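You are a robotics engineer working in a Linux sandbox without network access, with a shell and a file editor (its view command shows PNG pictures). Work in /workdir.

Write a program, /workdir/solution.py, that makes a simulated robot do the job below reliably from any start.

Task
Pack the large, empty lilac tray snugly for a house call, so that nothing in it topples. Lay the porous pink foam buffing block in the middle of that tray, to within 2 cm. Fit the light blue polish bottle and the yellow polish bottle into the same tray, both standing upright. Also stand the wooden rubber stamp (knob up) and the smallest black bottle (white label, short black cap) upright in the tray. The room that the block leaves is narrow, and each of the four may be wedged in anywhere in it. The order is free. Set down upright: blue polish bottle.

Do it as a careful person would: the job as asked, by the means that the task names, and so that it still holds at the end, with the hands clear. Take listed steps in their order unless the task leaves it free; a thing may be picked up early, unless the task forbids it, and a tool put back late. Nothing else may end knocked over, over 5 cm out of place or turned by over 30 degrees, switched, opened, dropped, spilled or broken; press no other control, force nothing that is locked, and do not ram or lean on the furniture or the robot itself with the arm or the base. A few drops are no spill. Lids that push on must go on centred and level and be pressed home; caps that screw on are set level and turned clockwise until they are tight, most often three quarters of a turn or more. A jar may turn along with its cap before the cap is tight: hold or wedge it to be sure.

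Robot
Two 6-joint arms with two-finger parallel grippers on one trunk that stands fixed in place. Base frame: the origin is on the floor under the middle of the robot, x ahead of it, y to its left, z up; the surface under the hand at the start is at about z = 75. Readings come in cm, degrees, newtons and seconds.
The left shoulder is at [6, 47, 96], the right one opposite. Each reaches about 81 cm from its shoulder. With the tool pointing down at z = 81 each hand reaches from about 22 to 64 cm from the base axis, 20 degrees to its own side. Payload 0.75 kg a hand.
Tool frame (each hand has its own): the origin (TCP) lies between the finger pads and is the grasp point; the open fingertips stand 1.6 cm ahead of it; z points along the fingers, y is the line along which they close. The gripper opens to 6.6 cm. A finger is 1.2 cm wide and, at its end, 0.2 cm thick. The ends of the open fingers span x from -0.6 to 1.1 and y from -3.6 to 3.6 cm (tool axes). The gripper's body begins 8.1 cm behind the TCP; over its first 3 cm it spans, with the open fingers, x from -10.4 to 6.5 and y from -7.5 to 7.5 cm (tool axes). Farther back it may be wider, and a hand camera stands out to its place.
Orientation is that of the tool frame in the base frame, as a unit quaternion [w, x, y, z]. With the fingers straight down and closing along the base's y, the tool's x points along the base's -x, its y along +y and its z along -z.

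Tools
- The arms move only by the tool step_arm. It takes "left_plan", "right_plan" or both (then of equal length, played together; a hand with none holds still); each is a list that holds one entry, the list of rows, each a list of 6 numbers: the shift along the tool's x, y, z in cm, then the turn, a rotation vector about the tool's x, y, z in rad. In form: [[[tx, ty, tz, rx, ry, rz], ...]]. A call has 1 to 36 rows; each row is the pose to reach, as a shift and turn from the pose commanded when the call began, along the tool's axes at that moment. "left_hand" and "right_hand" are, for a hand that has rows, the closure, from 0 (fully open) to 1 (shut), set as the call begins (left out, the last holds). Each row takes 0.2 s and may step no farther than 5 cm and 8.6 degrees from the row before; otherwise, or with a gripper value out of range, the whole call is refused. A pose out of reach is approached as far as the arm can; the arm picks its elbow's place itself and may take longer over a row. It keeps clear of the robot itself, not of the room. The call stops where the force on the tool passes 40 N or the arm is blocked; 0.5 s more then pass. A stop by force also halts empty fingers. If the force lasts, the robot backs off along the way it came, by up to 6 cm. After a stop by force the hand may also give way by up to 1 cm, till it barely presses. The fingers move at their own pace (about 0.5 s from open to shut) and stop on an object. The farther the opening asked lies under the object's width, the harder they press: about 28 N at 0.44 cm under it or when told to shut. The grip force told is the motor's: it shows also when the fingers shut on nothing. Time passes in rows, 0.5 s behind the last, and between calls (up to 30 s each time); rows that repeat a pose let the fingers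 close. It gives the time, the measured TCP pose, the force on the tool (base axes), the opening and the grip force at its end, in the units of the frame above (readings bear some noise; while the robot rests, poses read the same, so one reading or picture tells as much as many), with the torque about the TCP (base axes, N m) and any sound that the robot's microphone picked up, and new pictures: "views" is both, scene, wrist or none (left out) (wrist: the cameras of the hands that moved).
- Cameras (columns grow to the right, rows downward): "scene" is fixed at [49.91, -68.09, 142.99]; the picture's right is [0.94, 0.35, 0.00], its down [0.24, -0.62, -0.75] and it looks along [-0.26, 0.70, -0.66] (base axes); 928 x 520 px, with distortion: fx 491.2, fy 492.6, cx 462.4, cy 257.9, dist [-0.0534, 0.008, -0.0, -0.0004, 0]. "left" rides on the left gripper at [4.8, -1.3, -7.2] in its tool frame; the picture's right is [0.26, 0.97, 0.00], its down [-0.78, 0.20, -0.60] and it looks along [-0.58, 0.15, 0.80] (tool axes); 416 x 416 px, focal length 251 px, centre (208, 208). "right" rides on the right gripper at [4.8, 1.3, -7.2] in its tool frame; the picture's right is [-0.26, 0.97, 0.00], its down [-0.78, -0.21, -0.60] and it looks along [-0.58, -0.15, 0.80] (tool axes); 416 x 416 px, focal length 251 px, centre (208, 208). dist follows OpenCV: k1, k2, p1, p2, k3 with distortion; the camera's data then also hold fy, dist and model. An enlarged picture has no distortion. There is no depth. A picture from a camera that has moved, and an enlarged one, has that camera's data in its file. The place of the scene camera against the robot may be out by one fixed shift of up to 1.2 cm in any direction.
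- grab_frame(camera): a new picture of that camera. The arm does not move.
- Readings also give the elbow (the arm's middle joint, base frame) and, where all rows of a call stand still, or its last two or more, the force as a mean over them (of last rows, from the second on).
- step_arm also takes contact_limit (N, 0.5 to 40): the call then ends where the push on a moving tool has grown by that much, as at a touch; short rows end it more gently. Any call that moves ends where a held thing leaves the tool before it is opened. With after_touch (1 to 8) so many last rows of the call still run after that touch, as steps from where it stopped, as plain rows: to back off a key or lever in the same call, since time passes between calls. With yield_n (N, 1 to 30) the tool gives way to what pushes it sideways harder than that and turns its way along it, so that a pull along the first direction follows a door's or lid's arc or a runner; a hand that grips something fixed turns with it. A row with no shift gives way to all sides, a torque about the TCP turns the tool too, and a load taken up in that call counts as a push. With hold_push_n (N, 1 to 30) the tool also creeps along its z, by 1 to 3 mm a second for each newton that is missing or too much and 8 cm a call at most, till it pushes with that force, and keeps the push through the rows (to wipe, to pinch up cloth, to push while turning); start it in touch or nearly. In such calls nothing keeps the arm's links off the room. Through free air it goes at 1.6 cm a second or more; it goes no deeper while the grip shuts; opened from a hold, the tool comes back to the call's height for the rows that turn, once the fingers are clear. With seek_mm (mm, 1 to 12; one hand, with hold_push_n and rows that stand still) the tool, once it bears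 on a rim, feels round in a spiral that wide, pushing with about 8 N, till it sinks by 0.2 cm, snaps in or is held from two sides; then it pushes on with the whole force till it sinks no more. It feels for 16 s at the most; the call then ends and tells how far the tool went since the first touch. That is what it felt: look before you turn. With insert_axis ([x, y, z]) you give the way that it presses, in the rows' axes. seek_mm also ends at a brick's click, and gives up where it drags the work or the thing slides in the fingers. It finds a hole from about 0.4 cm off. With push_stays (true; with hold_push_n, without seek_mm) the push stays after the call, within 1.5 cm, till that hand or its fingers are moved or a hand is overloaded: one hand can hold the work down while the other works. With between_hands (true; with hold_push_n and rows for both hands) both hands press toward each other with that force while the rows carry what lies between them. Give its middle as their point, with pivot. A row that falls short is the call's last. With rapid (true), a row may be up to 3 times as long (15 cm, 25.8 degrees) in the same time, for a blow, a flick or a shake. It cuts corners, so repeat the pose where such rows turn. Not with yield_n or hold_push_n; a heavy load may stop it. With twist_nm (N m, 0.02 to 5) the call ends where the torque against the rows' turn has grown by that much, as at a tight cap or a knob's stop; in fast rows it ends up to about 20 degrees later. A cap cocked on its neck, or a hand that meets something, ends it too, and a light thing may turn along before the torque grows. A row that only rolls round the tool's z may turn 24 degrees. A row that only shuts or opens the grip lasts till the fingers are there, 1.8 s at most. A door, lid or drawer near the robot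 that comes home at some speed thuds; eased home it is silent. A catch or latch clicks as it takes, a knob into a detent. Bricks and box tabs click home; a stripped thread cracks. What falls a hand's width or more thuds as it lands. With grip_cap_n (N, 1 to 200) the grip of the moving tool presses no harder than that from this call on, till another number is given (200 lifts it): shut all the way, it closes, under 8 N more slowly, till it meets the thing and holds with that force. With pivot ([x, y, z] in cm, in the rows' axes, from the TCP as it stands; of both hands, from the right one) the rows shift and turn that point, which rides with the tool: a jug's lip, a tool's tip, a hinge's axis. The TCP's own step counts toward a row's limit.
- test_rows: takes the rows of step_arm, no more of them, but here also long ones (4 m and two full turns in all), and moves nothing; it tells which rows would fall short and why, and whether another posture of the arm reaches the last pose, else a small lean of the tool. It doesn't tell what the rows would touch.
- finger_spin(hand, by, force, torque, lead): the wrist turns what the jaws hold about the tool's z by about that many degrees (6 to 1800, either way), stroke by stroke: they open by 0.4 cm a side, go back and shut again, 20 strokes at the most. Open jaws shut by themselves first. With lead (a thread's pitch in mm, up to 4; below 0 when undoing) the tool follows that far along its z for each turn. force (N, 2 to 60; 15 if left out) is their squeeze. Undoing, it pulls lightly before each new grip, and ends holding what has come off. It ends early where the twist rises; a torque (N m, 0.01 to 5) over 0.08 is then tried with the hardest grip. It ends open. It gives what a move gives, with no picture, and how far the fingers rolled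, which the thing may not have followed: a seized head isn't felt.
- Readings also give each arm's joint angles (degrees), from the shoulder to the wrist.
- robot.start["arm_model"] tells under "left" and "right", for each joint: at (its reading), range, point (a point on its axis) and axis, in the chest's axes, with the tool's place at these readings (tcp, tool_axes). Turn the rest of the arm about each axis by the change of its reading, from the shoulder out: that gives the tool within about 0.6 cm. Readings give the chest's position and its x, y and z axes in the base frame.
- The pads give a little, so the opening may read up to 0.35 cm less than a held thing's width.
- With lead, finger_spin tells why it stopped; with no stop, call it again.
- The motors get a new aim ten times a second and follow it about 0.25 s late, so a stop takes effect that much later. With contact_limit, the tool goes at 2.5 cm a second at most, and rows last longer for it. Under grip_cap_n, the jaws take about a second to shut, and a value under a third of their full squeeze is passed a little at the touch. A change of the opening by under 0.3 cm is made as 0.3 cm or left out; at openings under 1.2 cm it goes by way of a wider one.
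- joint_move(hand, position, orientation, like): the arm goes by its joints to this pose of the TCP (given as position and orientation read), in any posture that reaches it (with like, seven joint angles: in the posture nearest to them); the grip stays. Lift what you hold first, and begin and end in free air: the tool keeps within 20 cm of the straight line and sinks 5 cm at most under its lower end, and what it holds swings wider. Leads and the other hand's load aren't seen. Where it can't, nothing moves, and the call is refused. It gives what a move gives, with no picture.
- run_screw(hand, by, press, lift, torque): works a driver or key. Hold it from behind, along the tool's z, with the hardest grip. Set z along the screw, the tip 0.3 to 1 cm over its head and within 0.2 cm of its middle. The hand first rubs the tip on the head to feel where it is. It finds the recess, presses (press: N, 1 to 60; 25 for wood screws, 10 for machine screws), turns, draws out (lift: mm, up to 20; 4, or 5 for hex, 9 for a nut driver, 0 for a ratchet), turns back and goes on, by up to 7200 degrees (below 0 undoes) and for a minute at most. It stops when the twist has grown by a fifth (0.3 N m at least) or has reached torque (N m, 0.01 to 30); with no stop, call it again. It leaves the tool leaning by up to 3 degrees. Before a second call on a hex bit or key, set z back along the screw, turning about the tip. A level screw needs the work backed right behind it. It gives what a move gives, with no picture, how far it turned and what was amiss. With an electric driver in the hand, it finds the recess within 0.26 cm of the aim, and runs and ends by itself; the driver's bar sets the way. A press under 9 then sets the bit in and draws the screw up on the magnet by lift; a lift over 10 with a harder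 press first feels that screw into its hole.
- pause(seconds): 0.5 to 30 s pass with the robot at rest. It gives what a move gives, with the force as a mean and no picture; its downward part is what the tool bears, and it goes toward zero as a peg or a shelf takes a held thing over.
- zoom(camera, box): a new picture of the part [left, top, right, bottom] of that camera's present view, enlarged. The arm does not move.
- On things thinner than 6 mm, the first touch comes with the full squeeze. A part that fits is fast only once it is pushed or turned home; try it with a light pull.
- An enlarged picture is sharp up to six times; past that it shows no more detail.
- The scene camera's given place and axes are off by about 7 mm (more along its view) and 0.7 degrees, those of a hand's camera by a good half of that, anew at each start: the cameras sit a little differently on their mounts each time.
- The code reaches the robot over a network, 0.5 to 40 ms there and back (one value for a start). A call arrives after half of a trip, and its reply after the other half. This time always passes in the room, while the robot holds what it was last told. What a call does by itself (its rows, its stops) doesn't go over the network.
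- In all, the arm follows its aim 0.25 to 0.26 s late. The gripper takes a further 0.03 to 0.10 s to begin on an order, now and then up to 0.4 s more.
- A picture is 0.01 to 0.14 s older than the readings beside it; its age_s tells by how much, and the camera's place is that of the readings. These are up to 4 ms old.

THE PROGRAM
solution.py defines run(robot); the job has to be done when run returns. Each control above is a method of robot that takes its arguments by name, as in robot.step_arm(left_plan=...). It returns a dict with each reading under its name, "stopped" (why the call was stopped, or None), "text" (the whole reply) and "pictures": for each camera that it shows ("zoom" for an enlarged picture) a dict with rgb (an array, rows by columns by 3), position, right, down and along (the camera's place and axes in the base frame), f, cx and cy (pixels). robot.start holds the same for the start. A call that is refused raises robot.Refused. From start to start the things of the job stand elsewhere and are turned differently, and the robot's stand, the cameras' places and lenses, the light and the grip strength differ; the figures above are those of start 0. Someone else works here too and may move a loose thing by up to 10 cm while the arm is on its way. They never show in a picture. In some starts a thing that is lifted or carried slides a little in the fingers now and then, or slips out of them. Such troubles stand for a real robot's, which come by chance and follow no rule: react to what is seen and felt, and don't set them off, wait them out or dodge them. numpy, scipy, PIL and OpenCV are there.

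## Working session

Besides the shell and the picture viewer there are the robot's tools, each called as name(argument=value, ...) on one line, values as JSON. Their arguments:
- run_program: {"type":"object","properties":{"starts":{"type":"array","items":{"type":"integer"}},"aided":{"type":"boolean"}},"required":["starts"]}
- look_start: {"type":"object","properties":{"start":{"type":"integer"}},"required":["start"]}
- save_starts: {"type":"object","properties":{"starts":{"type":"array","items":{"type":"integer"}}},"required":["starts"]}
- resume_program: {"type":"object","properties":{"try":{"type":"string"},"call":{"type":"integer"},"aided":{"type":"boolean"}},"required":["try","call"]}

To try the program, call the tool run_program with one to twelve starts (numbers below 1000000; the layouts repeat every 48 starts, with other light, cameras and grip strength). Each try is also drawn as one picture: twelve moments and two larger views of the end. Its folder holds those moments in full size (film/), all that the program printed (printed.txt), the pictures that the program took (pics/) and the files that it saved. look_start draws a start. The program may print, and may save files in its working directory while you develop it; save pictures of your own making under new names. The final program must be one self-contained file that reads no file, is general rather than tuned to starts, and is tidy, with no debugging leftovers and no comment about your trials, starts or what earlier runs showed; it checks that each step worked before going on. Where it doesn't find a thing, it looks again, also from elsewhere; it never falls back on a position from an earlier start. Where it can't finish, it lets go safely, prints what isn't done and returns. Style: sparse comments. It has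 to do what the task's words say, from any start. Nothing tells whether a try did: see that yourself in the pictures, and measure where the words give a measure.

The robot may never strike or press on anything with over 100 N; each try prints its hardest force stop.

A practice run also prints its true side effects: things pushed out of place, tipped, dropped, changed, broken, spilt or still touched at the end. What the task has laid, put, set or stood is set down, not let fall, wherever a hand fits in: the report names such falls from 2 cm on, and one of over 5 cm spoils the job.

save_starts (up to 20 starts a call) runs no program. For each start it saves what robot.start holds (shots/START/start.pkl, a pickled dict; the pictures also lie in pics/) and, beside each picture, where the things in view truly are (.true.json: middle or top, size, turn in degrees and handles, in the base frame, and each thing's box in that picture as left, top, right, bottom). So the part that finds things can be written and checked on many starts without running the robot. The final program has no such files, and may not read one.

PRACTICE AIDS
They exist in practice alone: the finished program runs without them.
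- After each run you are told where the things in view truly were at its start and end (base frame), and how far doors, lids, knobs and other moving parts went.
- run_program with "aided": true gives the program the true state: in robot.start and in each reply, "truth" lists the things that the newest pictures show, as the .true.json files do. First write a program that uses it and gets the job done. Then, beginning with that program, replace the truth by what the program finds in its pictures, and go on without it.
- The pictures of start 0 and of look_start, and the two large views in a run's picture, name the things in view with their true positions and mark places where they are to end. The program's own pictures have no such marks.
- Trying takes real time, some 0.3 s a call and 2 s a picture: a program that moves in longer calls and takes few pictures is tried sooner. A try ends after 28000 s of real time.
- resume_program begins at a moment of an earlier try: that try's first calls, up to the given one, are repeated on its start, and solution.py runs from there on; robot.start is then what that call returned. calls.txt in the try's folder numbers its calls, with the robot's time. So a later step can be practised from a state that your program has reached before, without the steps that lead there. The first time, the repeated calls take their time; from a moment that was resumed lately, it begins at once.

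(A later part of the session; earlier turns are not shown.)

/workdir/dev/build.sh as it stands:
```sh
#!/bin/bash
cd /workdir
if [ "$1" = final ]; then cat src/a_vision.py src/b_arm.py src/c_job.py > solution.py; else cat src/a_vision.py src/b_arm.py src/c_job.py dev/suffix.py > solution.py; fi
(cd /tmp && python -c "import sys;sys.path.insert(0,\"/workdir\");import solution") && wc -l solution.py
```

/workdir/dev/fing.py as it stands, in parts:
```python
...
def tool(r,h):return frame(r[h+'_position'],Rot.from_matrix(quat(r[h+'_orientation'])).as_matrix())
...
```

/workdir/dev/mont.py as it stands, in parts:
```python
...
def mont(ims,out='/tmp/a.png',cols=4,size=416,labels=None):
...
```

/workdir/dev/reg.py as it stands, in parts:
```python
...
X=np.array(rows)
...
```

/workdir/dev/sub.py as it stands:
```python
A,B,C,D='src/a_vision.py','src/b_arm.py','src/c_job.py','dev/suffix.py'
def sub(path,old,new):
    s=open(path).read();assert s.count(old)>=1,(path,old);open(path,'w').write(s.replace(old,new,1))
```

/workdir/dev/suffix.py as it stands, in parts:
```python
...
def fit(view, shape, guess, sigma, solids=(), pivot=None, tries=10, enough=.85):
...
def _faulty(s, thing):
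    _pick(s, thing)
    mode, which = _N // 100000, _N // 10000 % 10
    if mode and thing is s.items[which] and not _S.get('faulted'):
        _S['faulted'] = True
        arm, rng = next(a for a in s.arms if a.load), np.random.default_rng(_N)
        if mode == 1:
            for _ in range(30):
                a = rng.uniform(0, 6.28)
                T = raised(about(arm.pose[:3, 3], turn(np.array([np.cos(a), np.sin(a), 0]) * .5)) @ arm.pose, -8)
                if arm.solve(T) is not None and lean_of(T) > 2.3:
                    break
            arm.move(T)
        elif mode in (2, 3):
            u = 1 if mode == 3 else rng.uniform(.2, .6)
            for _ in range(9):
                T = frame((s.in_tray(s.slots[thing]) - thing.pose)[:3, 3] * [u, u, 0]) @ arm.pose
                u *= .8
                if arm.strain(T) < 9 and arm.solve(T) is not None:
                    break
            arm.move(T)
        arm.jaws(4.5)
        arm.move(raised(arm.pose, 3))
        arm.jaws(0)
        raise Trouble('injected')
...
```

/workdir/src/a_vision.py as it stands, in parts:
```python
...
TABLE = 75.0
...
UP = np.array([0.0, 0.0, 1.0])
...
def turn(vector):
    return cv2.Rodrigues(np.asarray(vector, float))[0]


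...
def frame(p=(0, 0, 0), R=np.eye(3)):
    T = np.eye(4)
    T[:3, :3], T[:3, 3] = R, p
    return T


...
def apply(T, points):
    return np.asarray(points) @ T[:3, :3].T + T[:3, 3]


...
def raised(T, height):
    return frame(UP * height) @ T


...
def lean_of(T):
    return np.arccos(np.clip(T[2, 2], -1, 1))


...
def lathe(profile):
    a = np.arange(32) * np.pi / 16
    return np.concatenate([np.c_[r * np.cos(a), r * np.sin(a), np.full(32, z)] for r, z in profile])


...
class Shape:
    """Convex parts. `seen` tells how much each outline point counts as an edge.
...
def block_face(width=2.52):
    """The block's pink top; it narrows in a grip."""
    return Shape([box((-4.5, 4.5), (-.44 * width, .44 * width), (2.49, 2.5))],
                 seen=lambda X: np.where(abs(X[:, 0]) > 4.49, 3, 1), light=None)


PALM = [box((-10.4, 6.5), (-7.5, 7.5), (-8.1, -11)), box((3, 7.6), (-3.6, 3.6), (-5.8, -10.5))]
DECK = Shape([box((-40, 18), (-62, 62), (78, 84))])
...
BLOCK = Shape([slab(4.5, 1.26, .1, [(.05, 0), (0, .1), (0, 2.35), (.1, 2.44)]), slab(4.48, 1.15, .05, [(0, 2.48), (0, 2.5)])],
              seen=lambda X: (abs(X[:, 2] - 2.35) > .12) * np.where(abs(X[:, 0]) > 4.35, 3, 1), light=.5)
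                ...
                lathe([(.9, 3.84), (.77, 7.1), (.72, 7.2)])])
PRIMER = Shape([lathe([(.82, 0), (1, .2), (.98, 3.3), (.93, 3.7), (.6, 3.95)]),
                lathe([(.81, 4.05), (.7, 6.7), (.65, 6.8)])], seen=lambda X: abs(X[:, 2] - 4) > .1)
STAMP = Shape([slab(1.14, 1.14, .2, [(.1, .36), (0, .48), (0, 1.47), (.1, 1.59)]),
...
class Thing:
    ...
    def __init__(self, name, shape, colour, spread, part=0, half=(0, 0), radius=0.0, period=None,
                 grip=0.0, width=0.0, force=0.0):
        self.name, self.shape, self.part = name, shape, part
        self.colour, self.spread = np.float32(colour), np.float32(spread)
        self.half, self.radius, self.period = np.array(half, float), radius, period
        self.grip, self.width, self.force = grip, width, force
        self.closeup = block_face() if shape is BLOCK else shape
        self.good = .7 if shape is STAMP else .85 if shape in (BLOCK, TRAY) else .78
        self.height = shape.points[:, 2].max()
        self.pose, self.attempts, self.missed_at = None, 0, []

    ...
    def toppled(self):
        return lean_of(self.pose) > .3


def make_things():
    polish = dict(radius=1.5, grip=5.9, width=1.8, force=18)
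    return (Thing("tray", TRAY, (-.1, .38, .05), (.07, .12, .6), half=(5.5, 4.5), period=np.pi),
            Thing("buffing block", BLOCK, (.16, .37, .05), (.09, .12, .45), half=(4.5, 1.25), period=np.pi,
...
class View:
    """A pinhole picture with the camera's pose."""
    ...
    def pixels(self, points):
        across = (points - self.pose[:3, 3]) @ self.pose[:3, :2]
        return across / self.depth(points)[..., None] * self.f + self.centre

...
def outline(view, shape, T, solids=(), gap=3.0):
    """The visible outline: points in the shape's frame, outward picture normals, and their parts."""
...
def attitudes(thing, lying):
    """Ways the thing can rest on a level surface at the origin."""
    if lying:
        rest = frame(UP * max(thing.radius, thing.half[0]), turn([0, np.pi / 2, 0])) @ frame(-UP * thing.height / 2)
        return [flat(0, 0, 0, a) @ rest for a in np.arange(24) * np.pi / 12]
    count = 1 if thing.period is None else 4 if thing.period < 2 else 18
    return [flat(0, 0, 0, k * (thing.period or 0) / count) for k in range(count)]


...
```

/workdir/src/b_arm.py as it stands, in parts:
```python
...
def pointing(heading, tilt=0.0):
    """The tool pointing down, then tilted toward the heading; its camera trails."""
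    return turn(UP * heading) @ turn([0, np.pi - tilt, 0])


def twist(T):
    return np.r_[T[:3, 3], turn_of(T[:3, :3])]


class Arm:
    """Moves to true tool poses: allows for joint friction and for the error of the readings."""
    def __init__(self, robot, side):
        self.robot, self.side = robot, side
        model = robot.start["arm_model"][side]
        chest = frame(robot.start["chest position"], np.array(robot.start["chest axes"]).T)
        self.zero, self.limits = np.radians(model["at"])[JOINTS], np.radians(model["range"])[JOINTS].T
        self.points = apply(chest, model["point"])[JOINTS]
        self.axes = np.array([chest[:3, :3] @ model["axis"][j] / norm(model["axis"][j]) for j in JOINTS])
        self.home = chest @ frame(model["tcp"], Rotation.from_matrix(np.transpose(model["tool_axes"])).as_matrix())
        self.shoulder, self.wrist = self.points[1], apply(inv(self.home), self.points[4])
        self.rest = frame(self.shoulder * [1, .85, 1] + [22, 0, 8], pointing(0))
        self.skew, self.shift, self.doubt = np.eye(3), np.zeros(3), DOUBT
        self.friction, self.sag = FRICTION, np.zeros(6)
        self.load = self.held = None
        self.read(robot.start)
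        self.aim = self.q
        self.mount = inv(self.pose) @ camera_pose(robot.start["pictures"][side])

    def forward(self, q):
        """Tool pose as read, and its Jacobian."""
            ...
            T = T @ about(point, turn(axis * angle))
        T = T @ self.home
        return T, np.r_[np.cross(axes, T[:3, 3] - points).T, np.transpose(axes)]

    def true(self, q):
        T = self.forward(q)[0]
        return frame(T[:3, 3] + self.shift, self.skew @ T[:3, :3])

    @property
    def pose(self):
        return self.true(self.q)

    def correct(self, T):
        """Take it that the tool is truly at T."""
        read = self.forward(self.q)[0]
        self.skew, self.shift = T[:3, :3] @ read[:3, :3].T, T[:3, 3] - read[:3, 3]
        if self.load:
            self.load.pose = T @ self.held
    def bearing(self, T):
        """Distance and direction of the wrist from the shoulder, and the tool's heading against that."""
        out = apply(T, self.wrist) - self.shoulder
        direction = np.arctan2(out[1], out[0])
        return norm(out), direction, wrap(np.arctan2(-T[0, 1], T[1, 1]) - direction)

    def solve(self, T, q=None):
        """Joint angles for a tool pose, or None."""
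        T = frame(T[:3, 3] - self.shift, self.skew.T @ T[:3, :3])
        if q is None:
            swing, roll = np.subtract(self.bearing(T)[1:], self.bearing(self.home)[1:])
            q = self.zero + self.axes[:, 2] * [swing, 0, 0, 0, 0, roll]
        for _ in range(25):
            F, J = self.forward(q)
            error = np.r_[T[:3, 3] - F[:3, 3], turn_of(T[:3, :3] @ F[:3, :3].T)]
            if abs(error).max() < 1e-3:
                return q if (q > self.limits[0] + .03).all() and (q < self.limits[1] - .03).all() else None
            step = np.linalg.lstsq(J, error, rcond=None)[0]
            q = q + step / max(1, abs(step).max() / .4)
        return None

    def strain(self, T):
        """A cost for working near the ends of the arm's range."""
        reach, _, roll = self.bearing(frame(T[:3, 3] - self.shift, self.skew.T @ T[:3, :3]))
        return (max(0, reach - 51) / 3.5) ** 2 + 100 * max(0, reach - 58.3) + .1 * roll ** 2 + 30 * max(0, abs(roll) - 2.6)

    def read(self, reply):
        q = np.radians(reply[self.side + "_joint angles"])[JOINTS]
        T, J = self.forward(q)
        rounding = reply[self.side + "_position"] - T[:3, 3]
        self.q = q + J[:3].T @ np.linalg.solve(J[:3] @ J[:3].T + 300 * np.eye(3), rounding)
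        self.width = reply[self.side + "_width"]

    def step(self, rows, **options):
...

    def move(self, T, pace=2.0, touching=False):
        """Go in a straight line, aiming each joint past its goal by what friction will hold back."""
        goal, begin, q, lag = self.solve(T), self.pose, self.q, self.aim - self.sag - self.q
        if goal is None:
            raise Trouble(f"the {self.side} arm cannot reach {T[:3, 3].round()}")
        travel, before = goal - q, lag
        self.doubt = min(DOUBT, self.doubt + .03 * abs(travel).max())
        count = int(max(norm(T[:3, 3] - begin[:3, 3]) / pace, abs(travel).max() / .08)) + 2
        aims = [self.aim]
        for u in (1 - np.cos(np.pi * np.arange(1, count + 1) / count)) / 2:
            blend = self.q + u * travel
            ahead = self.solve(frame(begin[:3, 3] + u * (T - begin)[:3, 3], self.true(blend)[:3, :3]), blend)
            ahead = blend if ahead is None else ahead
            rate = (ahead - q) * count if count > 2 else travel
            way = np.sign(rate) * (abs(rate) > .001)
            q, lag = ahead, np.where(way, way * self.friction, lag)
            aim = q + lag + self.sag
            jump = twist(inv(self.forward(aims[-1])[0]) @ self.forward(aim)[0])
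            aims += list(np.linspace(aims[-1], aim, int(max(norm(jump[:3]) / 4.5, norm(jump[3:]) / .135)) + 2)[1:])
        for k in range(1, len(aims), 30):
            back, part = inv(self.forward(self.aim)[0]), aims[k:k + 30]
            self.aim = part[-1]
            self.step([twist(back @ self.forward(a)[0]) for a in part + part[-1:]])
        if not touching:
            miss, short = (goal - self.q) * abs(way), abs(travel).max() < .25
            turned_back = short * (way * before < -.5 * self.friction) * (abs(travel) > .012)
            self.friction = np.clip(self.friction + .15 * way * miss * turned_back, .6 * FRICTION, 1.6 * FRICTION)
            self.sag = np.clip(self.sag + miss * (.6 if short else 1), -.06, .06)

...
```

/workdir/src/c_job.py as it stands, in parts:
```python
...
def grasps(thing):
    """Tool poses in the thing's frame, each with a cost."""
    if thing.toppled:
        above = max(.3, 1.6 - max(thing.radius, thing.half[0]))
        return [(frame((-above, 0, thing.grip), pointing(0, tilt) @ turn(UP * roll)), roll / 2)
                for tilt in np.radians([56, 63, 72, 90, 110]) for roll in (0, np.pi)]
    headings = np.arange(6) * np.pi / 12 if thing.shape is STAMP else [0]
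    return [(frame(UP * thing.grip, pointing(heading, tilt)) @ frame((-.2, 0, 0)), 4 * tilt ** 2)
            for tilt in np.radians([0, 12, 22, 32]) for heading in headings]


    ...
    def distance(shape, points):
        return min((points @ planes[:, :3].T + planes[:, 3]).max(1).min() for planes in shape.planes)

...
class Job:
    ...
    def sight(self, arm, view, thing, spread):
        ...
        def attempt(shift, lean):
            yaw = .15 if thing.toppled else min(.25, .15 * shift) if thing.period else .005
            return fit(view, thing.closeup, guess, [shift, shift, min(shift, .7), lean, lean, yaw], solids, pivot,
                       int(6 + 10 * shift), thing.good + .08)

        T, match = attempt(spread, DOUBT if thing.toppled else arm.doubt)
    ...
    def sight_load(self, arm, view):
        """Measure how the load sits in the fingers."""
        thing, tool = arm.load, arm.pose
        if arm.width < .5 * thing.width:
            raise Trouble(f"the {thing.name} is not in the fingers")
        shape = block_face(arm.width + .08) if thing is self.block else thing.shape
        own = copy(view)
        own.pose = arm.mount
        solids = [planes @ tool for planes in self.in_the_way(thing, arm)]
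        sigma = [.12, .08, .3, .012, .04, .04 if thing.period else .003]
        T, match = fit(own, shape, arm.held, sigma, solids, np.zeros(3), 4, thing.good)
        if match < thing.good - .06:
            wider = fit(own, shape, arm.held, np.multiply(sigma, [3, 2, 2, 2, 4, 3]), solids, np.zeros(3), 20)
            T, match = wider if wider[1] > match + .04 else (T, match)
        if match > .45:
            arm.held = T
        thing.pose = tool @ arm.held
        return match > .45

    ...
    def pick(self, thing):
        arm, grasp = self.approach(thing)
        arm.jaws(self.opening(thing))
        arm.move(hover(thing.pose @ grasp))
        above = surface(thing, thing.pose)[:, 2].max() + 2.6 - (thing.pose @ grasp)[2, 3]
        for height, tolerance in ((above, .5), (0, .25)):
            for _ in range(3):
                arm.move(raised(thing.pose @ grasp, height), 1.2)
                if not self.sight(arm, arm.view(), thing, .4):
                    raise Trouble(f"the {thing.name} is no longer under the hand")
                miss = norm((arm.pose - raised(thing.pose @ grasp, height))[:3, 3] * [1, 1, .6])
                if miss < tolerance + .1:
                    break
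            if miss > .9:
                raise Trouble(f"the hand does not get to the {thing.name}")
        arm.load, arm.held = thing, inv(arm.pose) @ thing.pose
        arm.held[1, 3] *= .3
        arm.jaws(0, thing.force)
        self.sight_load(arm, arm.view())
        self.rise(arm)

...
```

View /tmp/a.png

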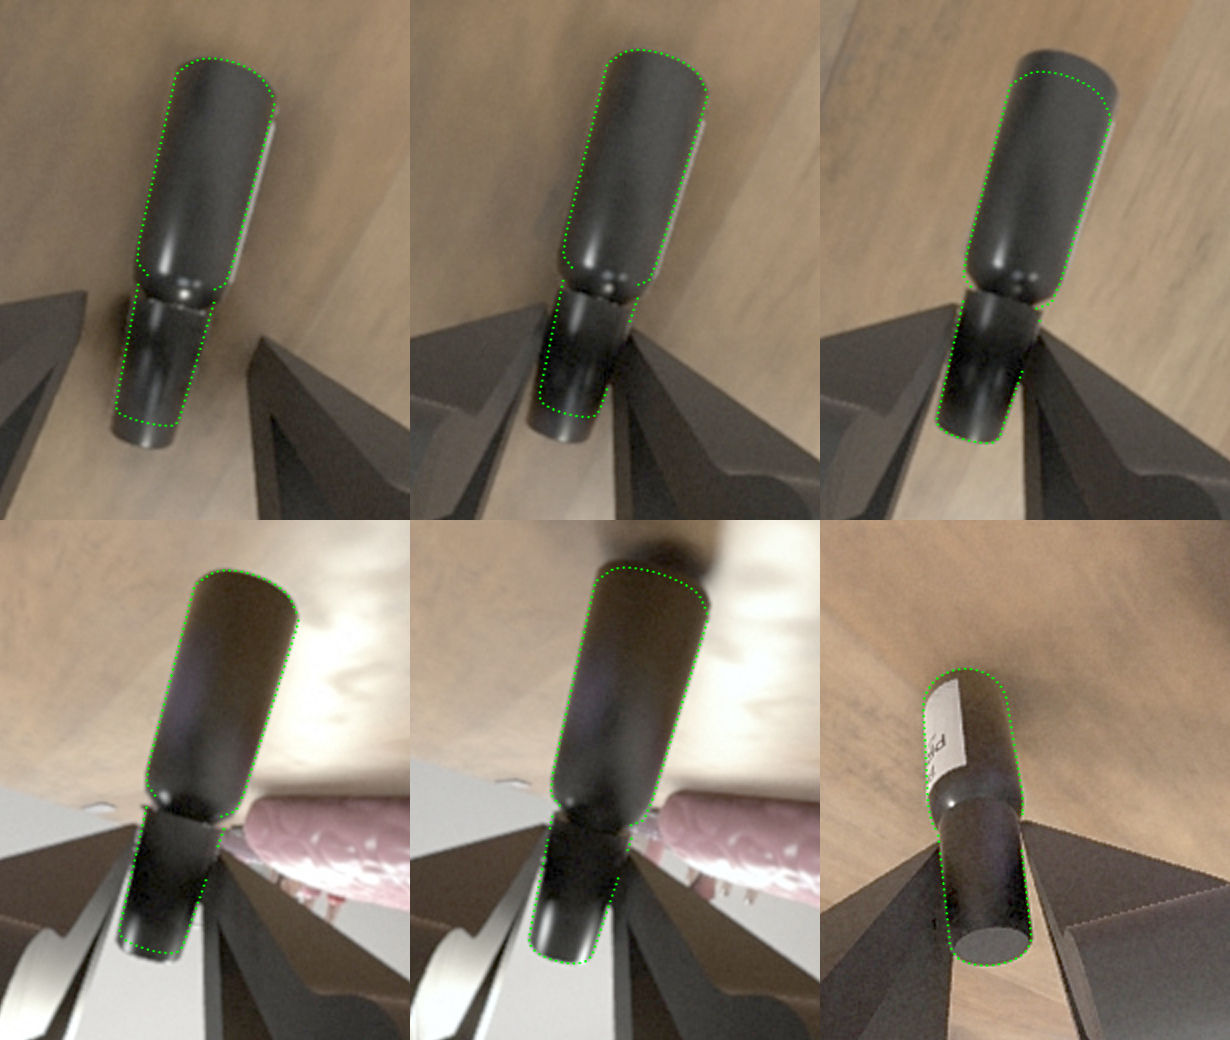

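```bash
cd /workdir; cat dev/sub.py; cp -r src src_016; python - <<'E'
exec(open('dev/sub.py').read())
sub(B,'''        self.shoulder, self.wrist = self.points[1], apply(inv(self.home), self.points[4])
''','''        self.shoulder, self.wrist = self.points[1], apply(inv(self.home), self.points[4])
        self.upper, self.fore = norm(self.points[[1, 4]] - self.points[2], axis=1)
''')
sub(B,'''    def strain(self, T):
        """A cost for working near the ends of the arm's range."""
        reach, _, roll = self.bearing(frame(T[:3, 3] - self.shift, self.skew.T @ T[:3, :3]))
        return (max(0, reach - 51) / 3.5) ** 2 + 100 * max(0, reach - 58.3) + .1 * roll ** 2 + 30 * max(0, abs(roll) - 2.6)
''','''    def bend(self, T):
        """The angle between the forearm and the tool."""
        out = apply(T, self.wrist) - self.shoulder
        reach, level = norm(out), np.cross(UP, out)
        dip = np.arccos(min(1, (self.fore ** 2 + reach ** 2 - self.upper ** 2) / (2 * self.fore * reach)))
        return np.arccos(np.clip(T[:3, 2] @ turn(level / norm(level) * dip) @ out / reach, -1, 1))

    def strain(self, T):
        """A cost for working near the ends of the arm's range, or with the wrist so straight that it loses a way to turn."""
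        T = self.as_read(T)
        reach, _, roll = self.bearing(T)
        return ((max(0, reach - 51) / 3.5) ** 2 + 100 * max(0, reach - 58.3) + .1 * roll ** 2
                + 30 * max(0, abs(roll) - 2.6) + 50 * max(0, .45 - self.bend(T)) ** 2)
''')
sub(B,'''        T = frame(T[:3, 3] - self.shift, self.skew.T @ T[:3, :3])
        if q is None:''','''        T = self.as_read(T)
        if q is None:''')
sub(B,'''    @property
    def pose(self):''','''    def as_read(self, T):
        return frame(T[:3, 3] - self.shift, self.skew.T @ T[:3, :3])

    @property
    def pose(self):''')
sub(B,'''    def move(self, T, pace=2.0, touching=False):
        """Go in a straight line, aiming each joint past its goal by what friction will hold back."""
        goal, begin, q, lag = self.solve(T), self.pose, self.q, self.aim - self.sag - self.q
        if goal is None:''','''    def between(self, a, b):
        """Joint aims after a up to b, none more than a row from the one before."""
        jump = twist(inv(self.forward(a)[0]) @ self.forward(b)[0])
        if norm(jump[:3]) < 4.7 and norm(jump[3:]) < .14:
            return [b]
        return self.between(a, (a + b) / 2) + self.between((a + b) / 2, b)

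    def move(self, T, pace=2.0, touching=False):
        """Go in a straight line, aiming each joint past its goal by what friction will hold back."""
        begin, q, lag = self.pose, self.q, self.aim - self.sag - self.q
        goal = self.solve(T, q) if norm(twist(inv(begin) @ T) * [1, 1, 1, 30, 30, 30]) < 15 else None
        goal = self.solve(T) if goal is None else goal
        if goal is None:''')
sub(B,'''            ahead = blend if ahead is None else ahead
''','''            ahead = blend if ahead is None or abs(ahead - blend).max() > .8 else ahead
''')
sub(B,'''            aim = q + lag + self.sag
            jump = twist(inv(self.forward(aims[-1])[0]) @ self.forward(aim)[0])
            aims += list(np.linspace(aims[-1], aim, int(max(norm(jump[:3]) / 4.5, norm(jump[3:]) / .135)) + 2)[1:])
''','''            aims += self.between(aims[-1], q + lag + self.sag)
''')
sub(B,'''            self.aim = part[-1]
            self.step([twist(back @ self.forward(a)[0]) for a in part + part[-1:]])
''','''            self.step([twist(back @ self.forward(a)[0]) for a in part + part[-1:]])
            self.aim = part[-1]
''')
E
dev/build.sh final; cat > /tmp/q.py <<'E'
import pickle,glob,numpy as np,sys
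sys.path.insert(0,'/workdir');from solution import *
np.set_printoptions(precision=2,suppress=True,linewidth=220)
class R: start=pickle.load(open('shots/26/start.pkl','rb'))
A={s:Arm(R,s) for s in('left','right')};print(A['left'].upper,A['left'].fore)
E=[];D=[]
for d in glob.glob('runs/01[4-6]*'):
    for l in pickle.load(open(d+'/log.pkl','rb')):
        if l['kind']=='move' and l['goal'] is not None:
            a=A[l['side']];E.append([abs(l['goal'][4]),a.bend(a.forward(l['goal'])[0])])
            if abs(l['goal']-l['q0']).max()>.5:
                T0,T1=a.forward(l['q0'])[0],a.forward(l['goal'])[0];w=0
                for u in(.3,.5,.7):
                    b=l['q0']+u*(l['goal']-l['q0']);q=a.solve(frame(T0[:3,3]+u*(T1-T0)[:3,3],a.true(b)[:3,:3]),b)
                    w=max(w,9 if q is None else abs(q-b).max())
                D.append(w)
E=np.degrees(E);print(np.percentile(E[:,1]-E[:,0],[0,5,50,95,100]));print(len(D),np.sort(D)[-40:])
E
python /tmp/q.py
```

```text
A,B,C,D='src/a_vision.py','src/b_arm.py','src/c_job.py','dev/suffix.py'
def sub(path,old,new):
    s=open(path).read();assert s.count(old)>=1,(path,old);open(path,'w').write(s.replace(old,new,1))
1273 solution.py
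30.58553587588257 29.993983320377104
[-0.04 -0.04 -0.03  0.    0.05]
361 [0.21 0.21 0.21 0.22 0.22 0.22 0.22 0.22 0.22 0.22 0.22 0.22 0.22 0.22 0.22 0.23 0.23 0.23 0.23 0.24 0.24 0.24 0.24 0.24 0.24 0.24 0.24 0.24 0.24 0.24 0.24 0.24 0.25 0.25 0.26 0.26 0.26 0.3  0.33 1.56]
```

```bash
cd /workdir; python - <<'E'
exec(open('dev/sub.py').read())
sub(B,'abs(ahead - blend).max() > .8','abs(ahead - blend).max() > .5')
sub(A,'''PALM = [''','''def side_on(shape):
    """The same shape with its ends counting more, as from the side they best tell its distance."""
    low, high = shape.points[:, 2].min(), shape.points[:, 2].max()
    return Shape(shape.parts, seen=lambda X: np.where((X[:, 2] < low + .15) | (X[:, 2] > high - .25), 4, 1))


PALM = [''')
sub(A,'''        self.closeup = block_face() if shape is BLOCK else shape
''','''        self.from_above = block_face() if shape is BLOCK else shape
        self.from_side = shape if shape is BLOCK else side_on(shape)
''')
sub(A,'''        return lean_of(self.pose) > .3
''','''        return lean_of(self.pose) > .3

    @property
    def closeup(self):
        return self.from_side if self.toppled else self.from_above
''')
sub(C,'''        shape = block_face(arm.width + .08) if thing is self.block else thing.shape
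''','''        shape = block_face(arm.width + .08) if thing is self.block else thing.shape
        shape = thing.from_side if abs(arm.held[2, 2]) < .7 else shape
''')
sub(C,'''        above = max(.3, 1.6 - max(thing.radius, thing.half[0]))
        return [(frame((-above, 0, thing.grip), pointing(0, tilt) @ turn(UP * roll)), roll / 2)
                for tilt in np.radians([56, 63, 72, 90, 110]) for roll in (0, np.pi)]''','''        return [(frame((min(-.3, thing.thickness - 1.9), 0, thing.grip), pointing(0, tilt) @ turn(UP * roll)), roll / 2)
                for tilt in np.radians([56, 63, 72, 90, 110]) for roll in (0, np.pi)]''')
sub(A,'''        self.height = shape.points[:, 2].max()
''','''        self.height, self.thickness = shape.points[:, 2].max(), max(radius, half[1])
''')
sub(A,'frame(UP * max(thing.radius, thing.half[0]), turn','frame(UP * thing.thickness, turn')
sub(D,'''np.sin(a), 0]) * .5)) @ arm.pose, -8)''','''np.sin(a), 0]) * (.9 if which in (1, 2) else .6))) @ arm.pose, 0)
                T = raised(T, TABLE + 1.3 - (T @ arm.held)[2, 3] + .8 * (which in (1, 2)))''')
sub(D,"lean_of(T) > 2.3:","lean_of(T) > 1.9 and arm.strain(T) < 9:")
E
dev/build.sh final; cat dev/reg.py | head -40
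```

```text
1284 solution.py
import pickle,sys,glob
exec(''.join(open(f'src/{n}.py').read() for n in('a_vision','b_arm')))
np.set_printoptions(precision=2,suppress=True,linewidth=220)
class R:pass
rows=[];E={}
for d in sorted(glob.glob('runs/'+sys.argv[1]+'*')):
    L=pickle.load(open(d+'/log.pkl','rb'));r=R();r.start=pickle.load(open(f"shots/{int(d.split('start')[1])%48 if int(d.split('start')[1])%48<32 else 0}/start.pkl",'rb'));A={s:Arm(r,s) for s in('left','right')}
    fr={}
    for l in L:
        if l['kind']!='move' or l['k'].get('touching'):continue
        a=A[l['side']];tr=l['goal']-l['q0'];fr[l['side']]=np.degrees(l['lag0'])
        def f(q):
            T=a.forward(q)[0];w=apply(T,a.wrist)-a.shoulder;el=a.points[2]-a.shoulder
            e=turn(a.axes[1]*(q[1]-a.zero[1]))@el;u=np.cross(a.axes[1],UP);u*=np.sign(u@(a.points[4]-a.shoulder));return np.array([np.hypot(*w[:2]),np.hypot(*w[:2])-e@u,norm(w)])
        long=abs(tr).max()>=.25
        E.setdefault('long' if long else 'tiny' if abs(tr).max()<.015 else 'short',[]).append([np.hypot(*l['e'][:2]),abs(l['e'][2])])
        if long:rows.append(np.r_[np.degrees(l['goal']-l['q']),f(l['goal'])-f(l['q0']),np.sign(tr)])
    print(d,fr['left'],fr['right'], 'maxF',max(norm(l['r'][s+'_contact_force']) for l in L if l['kind']=='step' for s in A).round())
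X=np.array(rows)
for j in(0,1,2,4):
    M=np.c_[X[:,6:8]/10,X[:,9+j],np.ones(len(X))];c=np.linalg.lstsq(M,X[:,j],rcond=None)[0];print(j,c,X[:,j].std().round(2),(X[:,j]-M@c).std().round(2))
for k,v in E.items():print(k,len(v),np.percentile(v,[50,90,100],axis=0).T)
```

```bash
cd /workdir; cat > dev/refit.py <<'E'
import pickle,sys,cv2,numpy as np
sys.path.insert(0,'dev');from mont import mont
exec(''.join(open(f'src/{n}.py').read() for n in('a_vision','b_arm')))
np.set_printoptions(precision=2,suppress=True,linewidth=220)
L=pickle.load(open('runs/'+sys.argv[1]+'/log.pkl','rb'));a,b=int(sys.argv[2]),int(sys.argv[3]);TH={t.name:t for t in make_things()}
ims=[];lab=[]
for l in L:
    if l['kind']=='view' and a<=l['call']<=b:
        fs=[f for f in L if f['kind']=='fit' and f['call']==l['call'] and f['name'][:3]==sys.argv[4] and f['by'] in('sight','sight_load')]
        if not fs:continue
        f=fs[0];th=TH[f['name']]
        im=cv2.imdecode(l['png'],1)[...,::-1].copy();v=View(dict(rgb=im,f=l['f'],cx=l['centre'][0]+.5,cy=l['centre'][1]+.5),f['pose'])
        T,m=fit(v,th.from_side,f['guess'],f['sigma'],f['solids'],f['pivot'],int(6+10*f['sigma'][0]) if f['by']=='sight' else 4,th.good+.08)
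        T2,m2=fit(v,th.from_side,f['guess'],np.multiply(f['sigma'],[2,2,2,1,1,1]),f['solids'],f['pivot'],40,1)
        print(l['call'],f['by'],round(f['match'],2),round(m,2),(T-f['T'])[:3,3],round(m2,2),(T2-f['T'])[:3,3])
        for u in v.pixels(apply(T,outline(v,th.shape,T,f['solids'])[0])):cv2.circle(im,(int(u[0]*8),int(u[1]*8)),5,(0,255,0),-1,cv2.LINE_AA,3)
        ims.append(im);lab.append(f"{l['call']} {m:.2f}")
mont(ims[:12],cols=4,size=315,labels=lab[:12])
E
python dev/refit.py 016_start140043 169 238 bla
```

```text
170 sight 0.31 0.34 [-1.37  1.19 -1.5 ] 0.52 [5.87 0.85 5.46]
172 sight 0.81 0.74 [ 0.01 -0.07  0.15] 0.72 [-0.    0.09 -0.15]
174 sight 0.82 0.79 [ 0.21 -0.67  2.05] 0.79 [ 0.22 -0.68  2.04]
178 sight 0.79 0.65 [-0.   -0.01  0.06] 0.65 [-0.   -0.01  0.08]
180 sight 0.8 0.66 [-0.    0.01 -0.02] 0.7 [ 0.09 -0.35  1.  ]
182 sight 0.75 0.62 [-0.   -0.01  0.05] 0.63 [-0.02 -0.09  0.26]
184 sight 0.76 0.64 [-0.  0. -0.] 0.64 [-0.01 -0.03  0.08]
194 sight 0.76 0.79 [ 0.2  -0.58  1.4 ] 0.79 [ 0.2  -0.58  1.41]
198 sight 0.79 0.65 [ 0.   -0.02  0.09] 0.73 [ 0.12 -0.29  0.96]
200 sight 0.79 0.65 [-0.01 -0.03  0.15] 0.66 [-0.   -0.    0.04]
202 sight 0.76 0.63 [-0.   -0.01  0.03] 0.63 [-0.   -0.01  0.04]
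204 sight 0.75 0.64 [-0.   -0.01  0.04] 0.64 [-0.01 -0.05  0.13]
214 sight 0.75 0.79 [ 0.2  -0.52  1.3 ] 0.79 [ 0.2  -0.52  1.3 ]
218 sight 0.79 0.65 [-0.   -0.01  0.06] 0.73 [ 0.1  -0.3   0.92]
220 sight 0.8 0.65 [ 0.    0.01 -0.03] 0.71 [ 0.07 -0.34  1.04]
222 sight 0.75 0.63 [-0.   -0.02  0.07] 0.64 [ 0.04 -0.36  0.93]
224 sight 0.76 0.64 [-0.   -0.02  0.06] 0.69 [ 0.08 -0.32  0.7 ]
226 sight 0.75 0.64 [-0.   -0.02  0.07] 0.64 [-0.   -0.01  0.04]
228 sight_load 0.41 0.49 [-0.01 -0.09 -0.49] 0.54 [-0.02 -0.05 -0.46]
230 sight_load 0.63 0.69 [-0.01 -0.07 -0.62] 0.7 [-0.01 -0.06 -0.6 ]
233 sight_load 0.8 0.75 [ 0.   -0.06 -0.33] 0.74 [-0.01 -0.06 -0.28]
235 sight_load 0.76 0.62 [-0.02 -0.06 -0.3 ] 0.63 [-0.02 -0.06 -0.27]
237 sight_load 0.56 0.49 [ 0.05 -0.01 -0.06] 0.51 [ 0.06 -0.02 -0.02]
```

```bash
cd /workdir; cat > /tmp/v.py <<'E'
import pickle,sys,cv2,numpy as np
exec(''.join(open(f'src/{n}.py').read() for n in('a_vision','b_arm')))
L=pickle.load(open('runs/016_start140043/log.pkl','rb'));th=make_things()[5]
ims=[]
for l in L:
    if l['kind']=='view' and l['call'] in(220,224,233):
        f=[f for f in L if f['kind']=='fit' and f['call']==l['call']][0]
        im=cv2.imdecode(l['png'],1)[...,::-1].copy();v=View(dict(rgb=im,f=l['f'],cx=l['centre'][0]+.5,cy=l['centre'][1]+.5),f['pose'])
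        T,m=fit(v,th.from_side,f['guess'],np.multiply(f['sigma'],[2,2,2.5,1,1,1]),f['solids'],f['pivot'],90,1);print(m,T[:3,2])
        im=cv2.resize((255*(im/255.)**.6).astype('uint8'),None,fx=3.5,fy=3.5,interpolation=cv2.INTER_CUBIC)
        for u in v.pixels(apply(T,outline(v,th.shape,T,f['solids'])[0])):cv2.circle(im,(int((u[0]*3.5+1.25)*8),int((u[1]*3.5+1.25)*8)),7,(0,255,0),-1,cv2.LINE_AA,3)
        ims.append(im[40:840,560:980])
cv2.imwrite('/tmp/a.png',np.hstack(ims)[...,::-1])
E
python /tmp/v.py
```

```text
0.7197565853867594 [ 0.27118021 -0.96240952  0.0151395 ]
0.684466400393472 [ 0.27691287 -0.96058849 -0.02426956]
0.7492124301642611 [-0.92747732 -0.03978136 -0.37175549]
```

View /tmp/a.png

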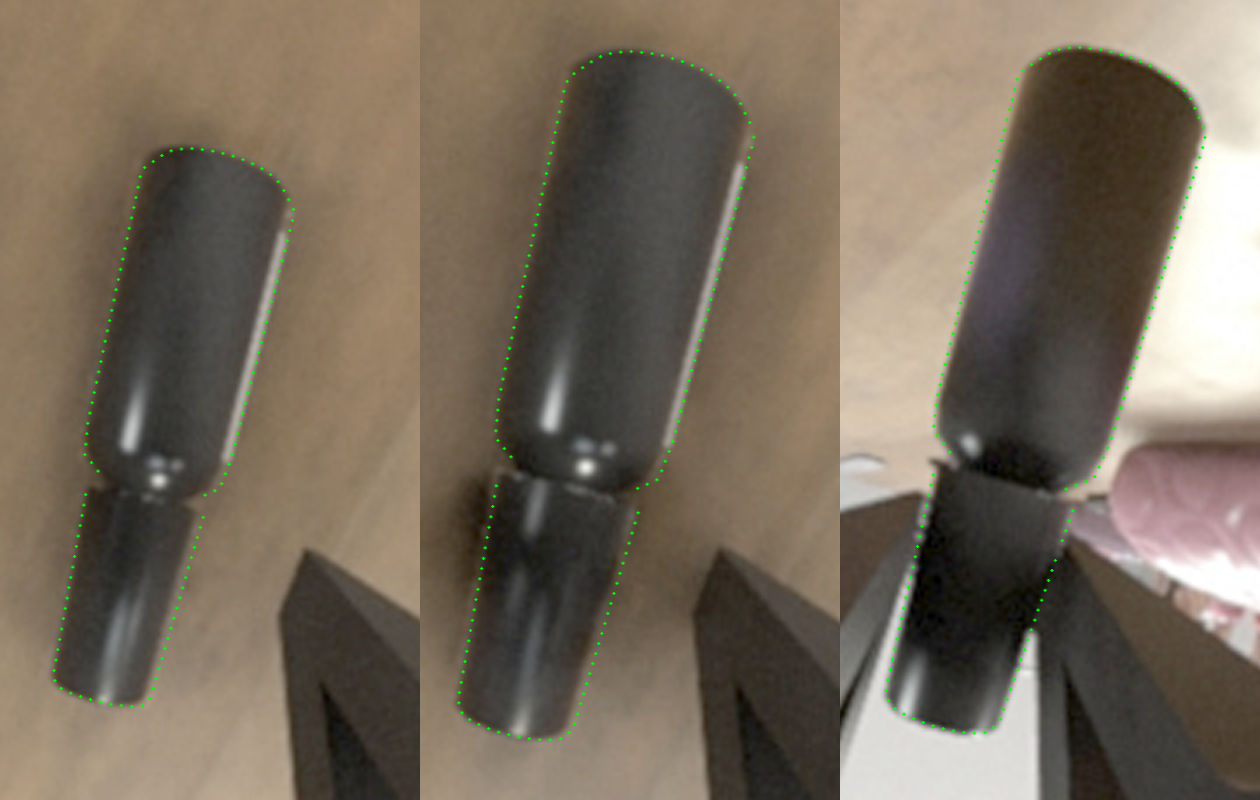

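```bash
cd /workdir; python - <<'E'
exec(open('dev/sub.py').read())
sub(C,'''            yaw = .15 if thing.toppled else min(.25, .15 * shift) if thing.period else .005
            return fit(view, thing.closeup, guess, [shift, shift, min(shift, .7), lean, lean, yaw], solids, pivot,
                       int(6 + 10 * shift), thing.good + .08)
''','''            yaw = min(.25, .15 * shift) if thing.period else .005
            height, yaw = (1, .15) if thing.toppled else (min(shift, .7), yaw)
            return fit(view, thing.closeup, guess, [shift, shift, height, lean, lean, yaw], solids, pivot,
                       int(6 + 10 * shift), thing.good + .08)
''')
sub(C,'''                arm.move(raised(thing.pose @ grasp, height), 1.2)
                if not self.sight''','''                arm.move(raised(thing.pose @ grasp, height), 1.2, touching=thing.toppled and not height)
                if not self.sight''')
sub(A,'''PRIMER = Shape([lathe([(.82, 0), (1, .2), (.98, 3.3), (.93, 3.7), (.6, 3.95)]),
                lathe([(.81, 4.05), (.7, 6.7), (.65, 6.8)])]''','''PRIMER = Shape([lathe([(.8, 0), (.96, .2), (.95, 3.3), (.9, 3.7), (.6, 3.95)]),
                lathe([(.77, 4.05), (.67, 6.7), (.62, 6.8)])]''')
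E
dev/build.sh; python -c "
for m,w,l in((1,3,26),(1,1,28),(1,2,29),(4,0,31),(4,3,24)):
    n=m*100000+w*10000
    print(n+(l-n)%48,end=', ')"
```

```text
1441 solution.py
130010, 110044, 120029, 400015, 430008, 
```

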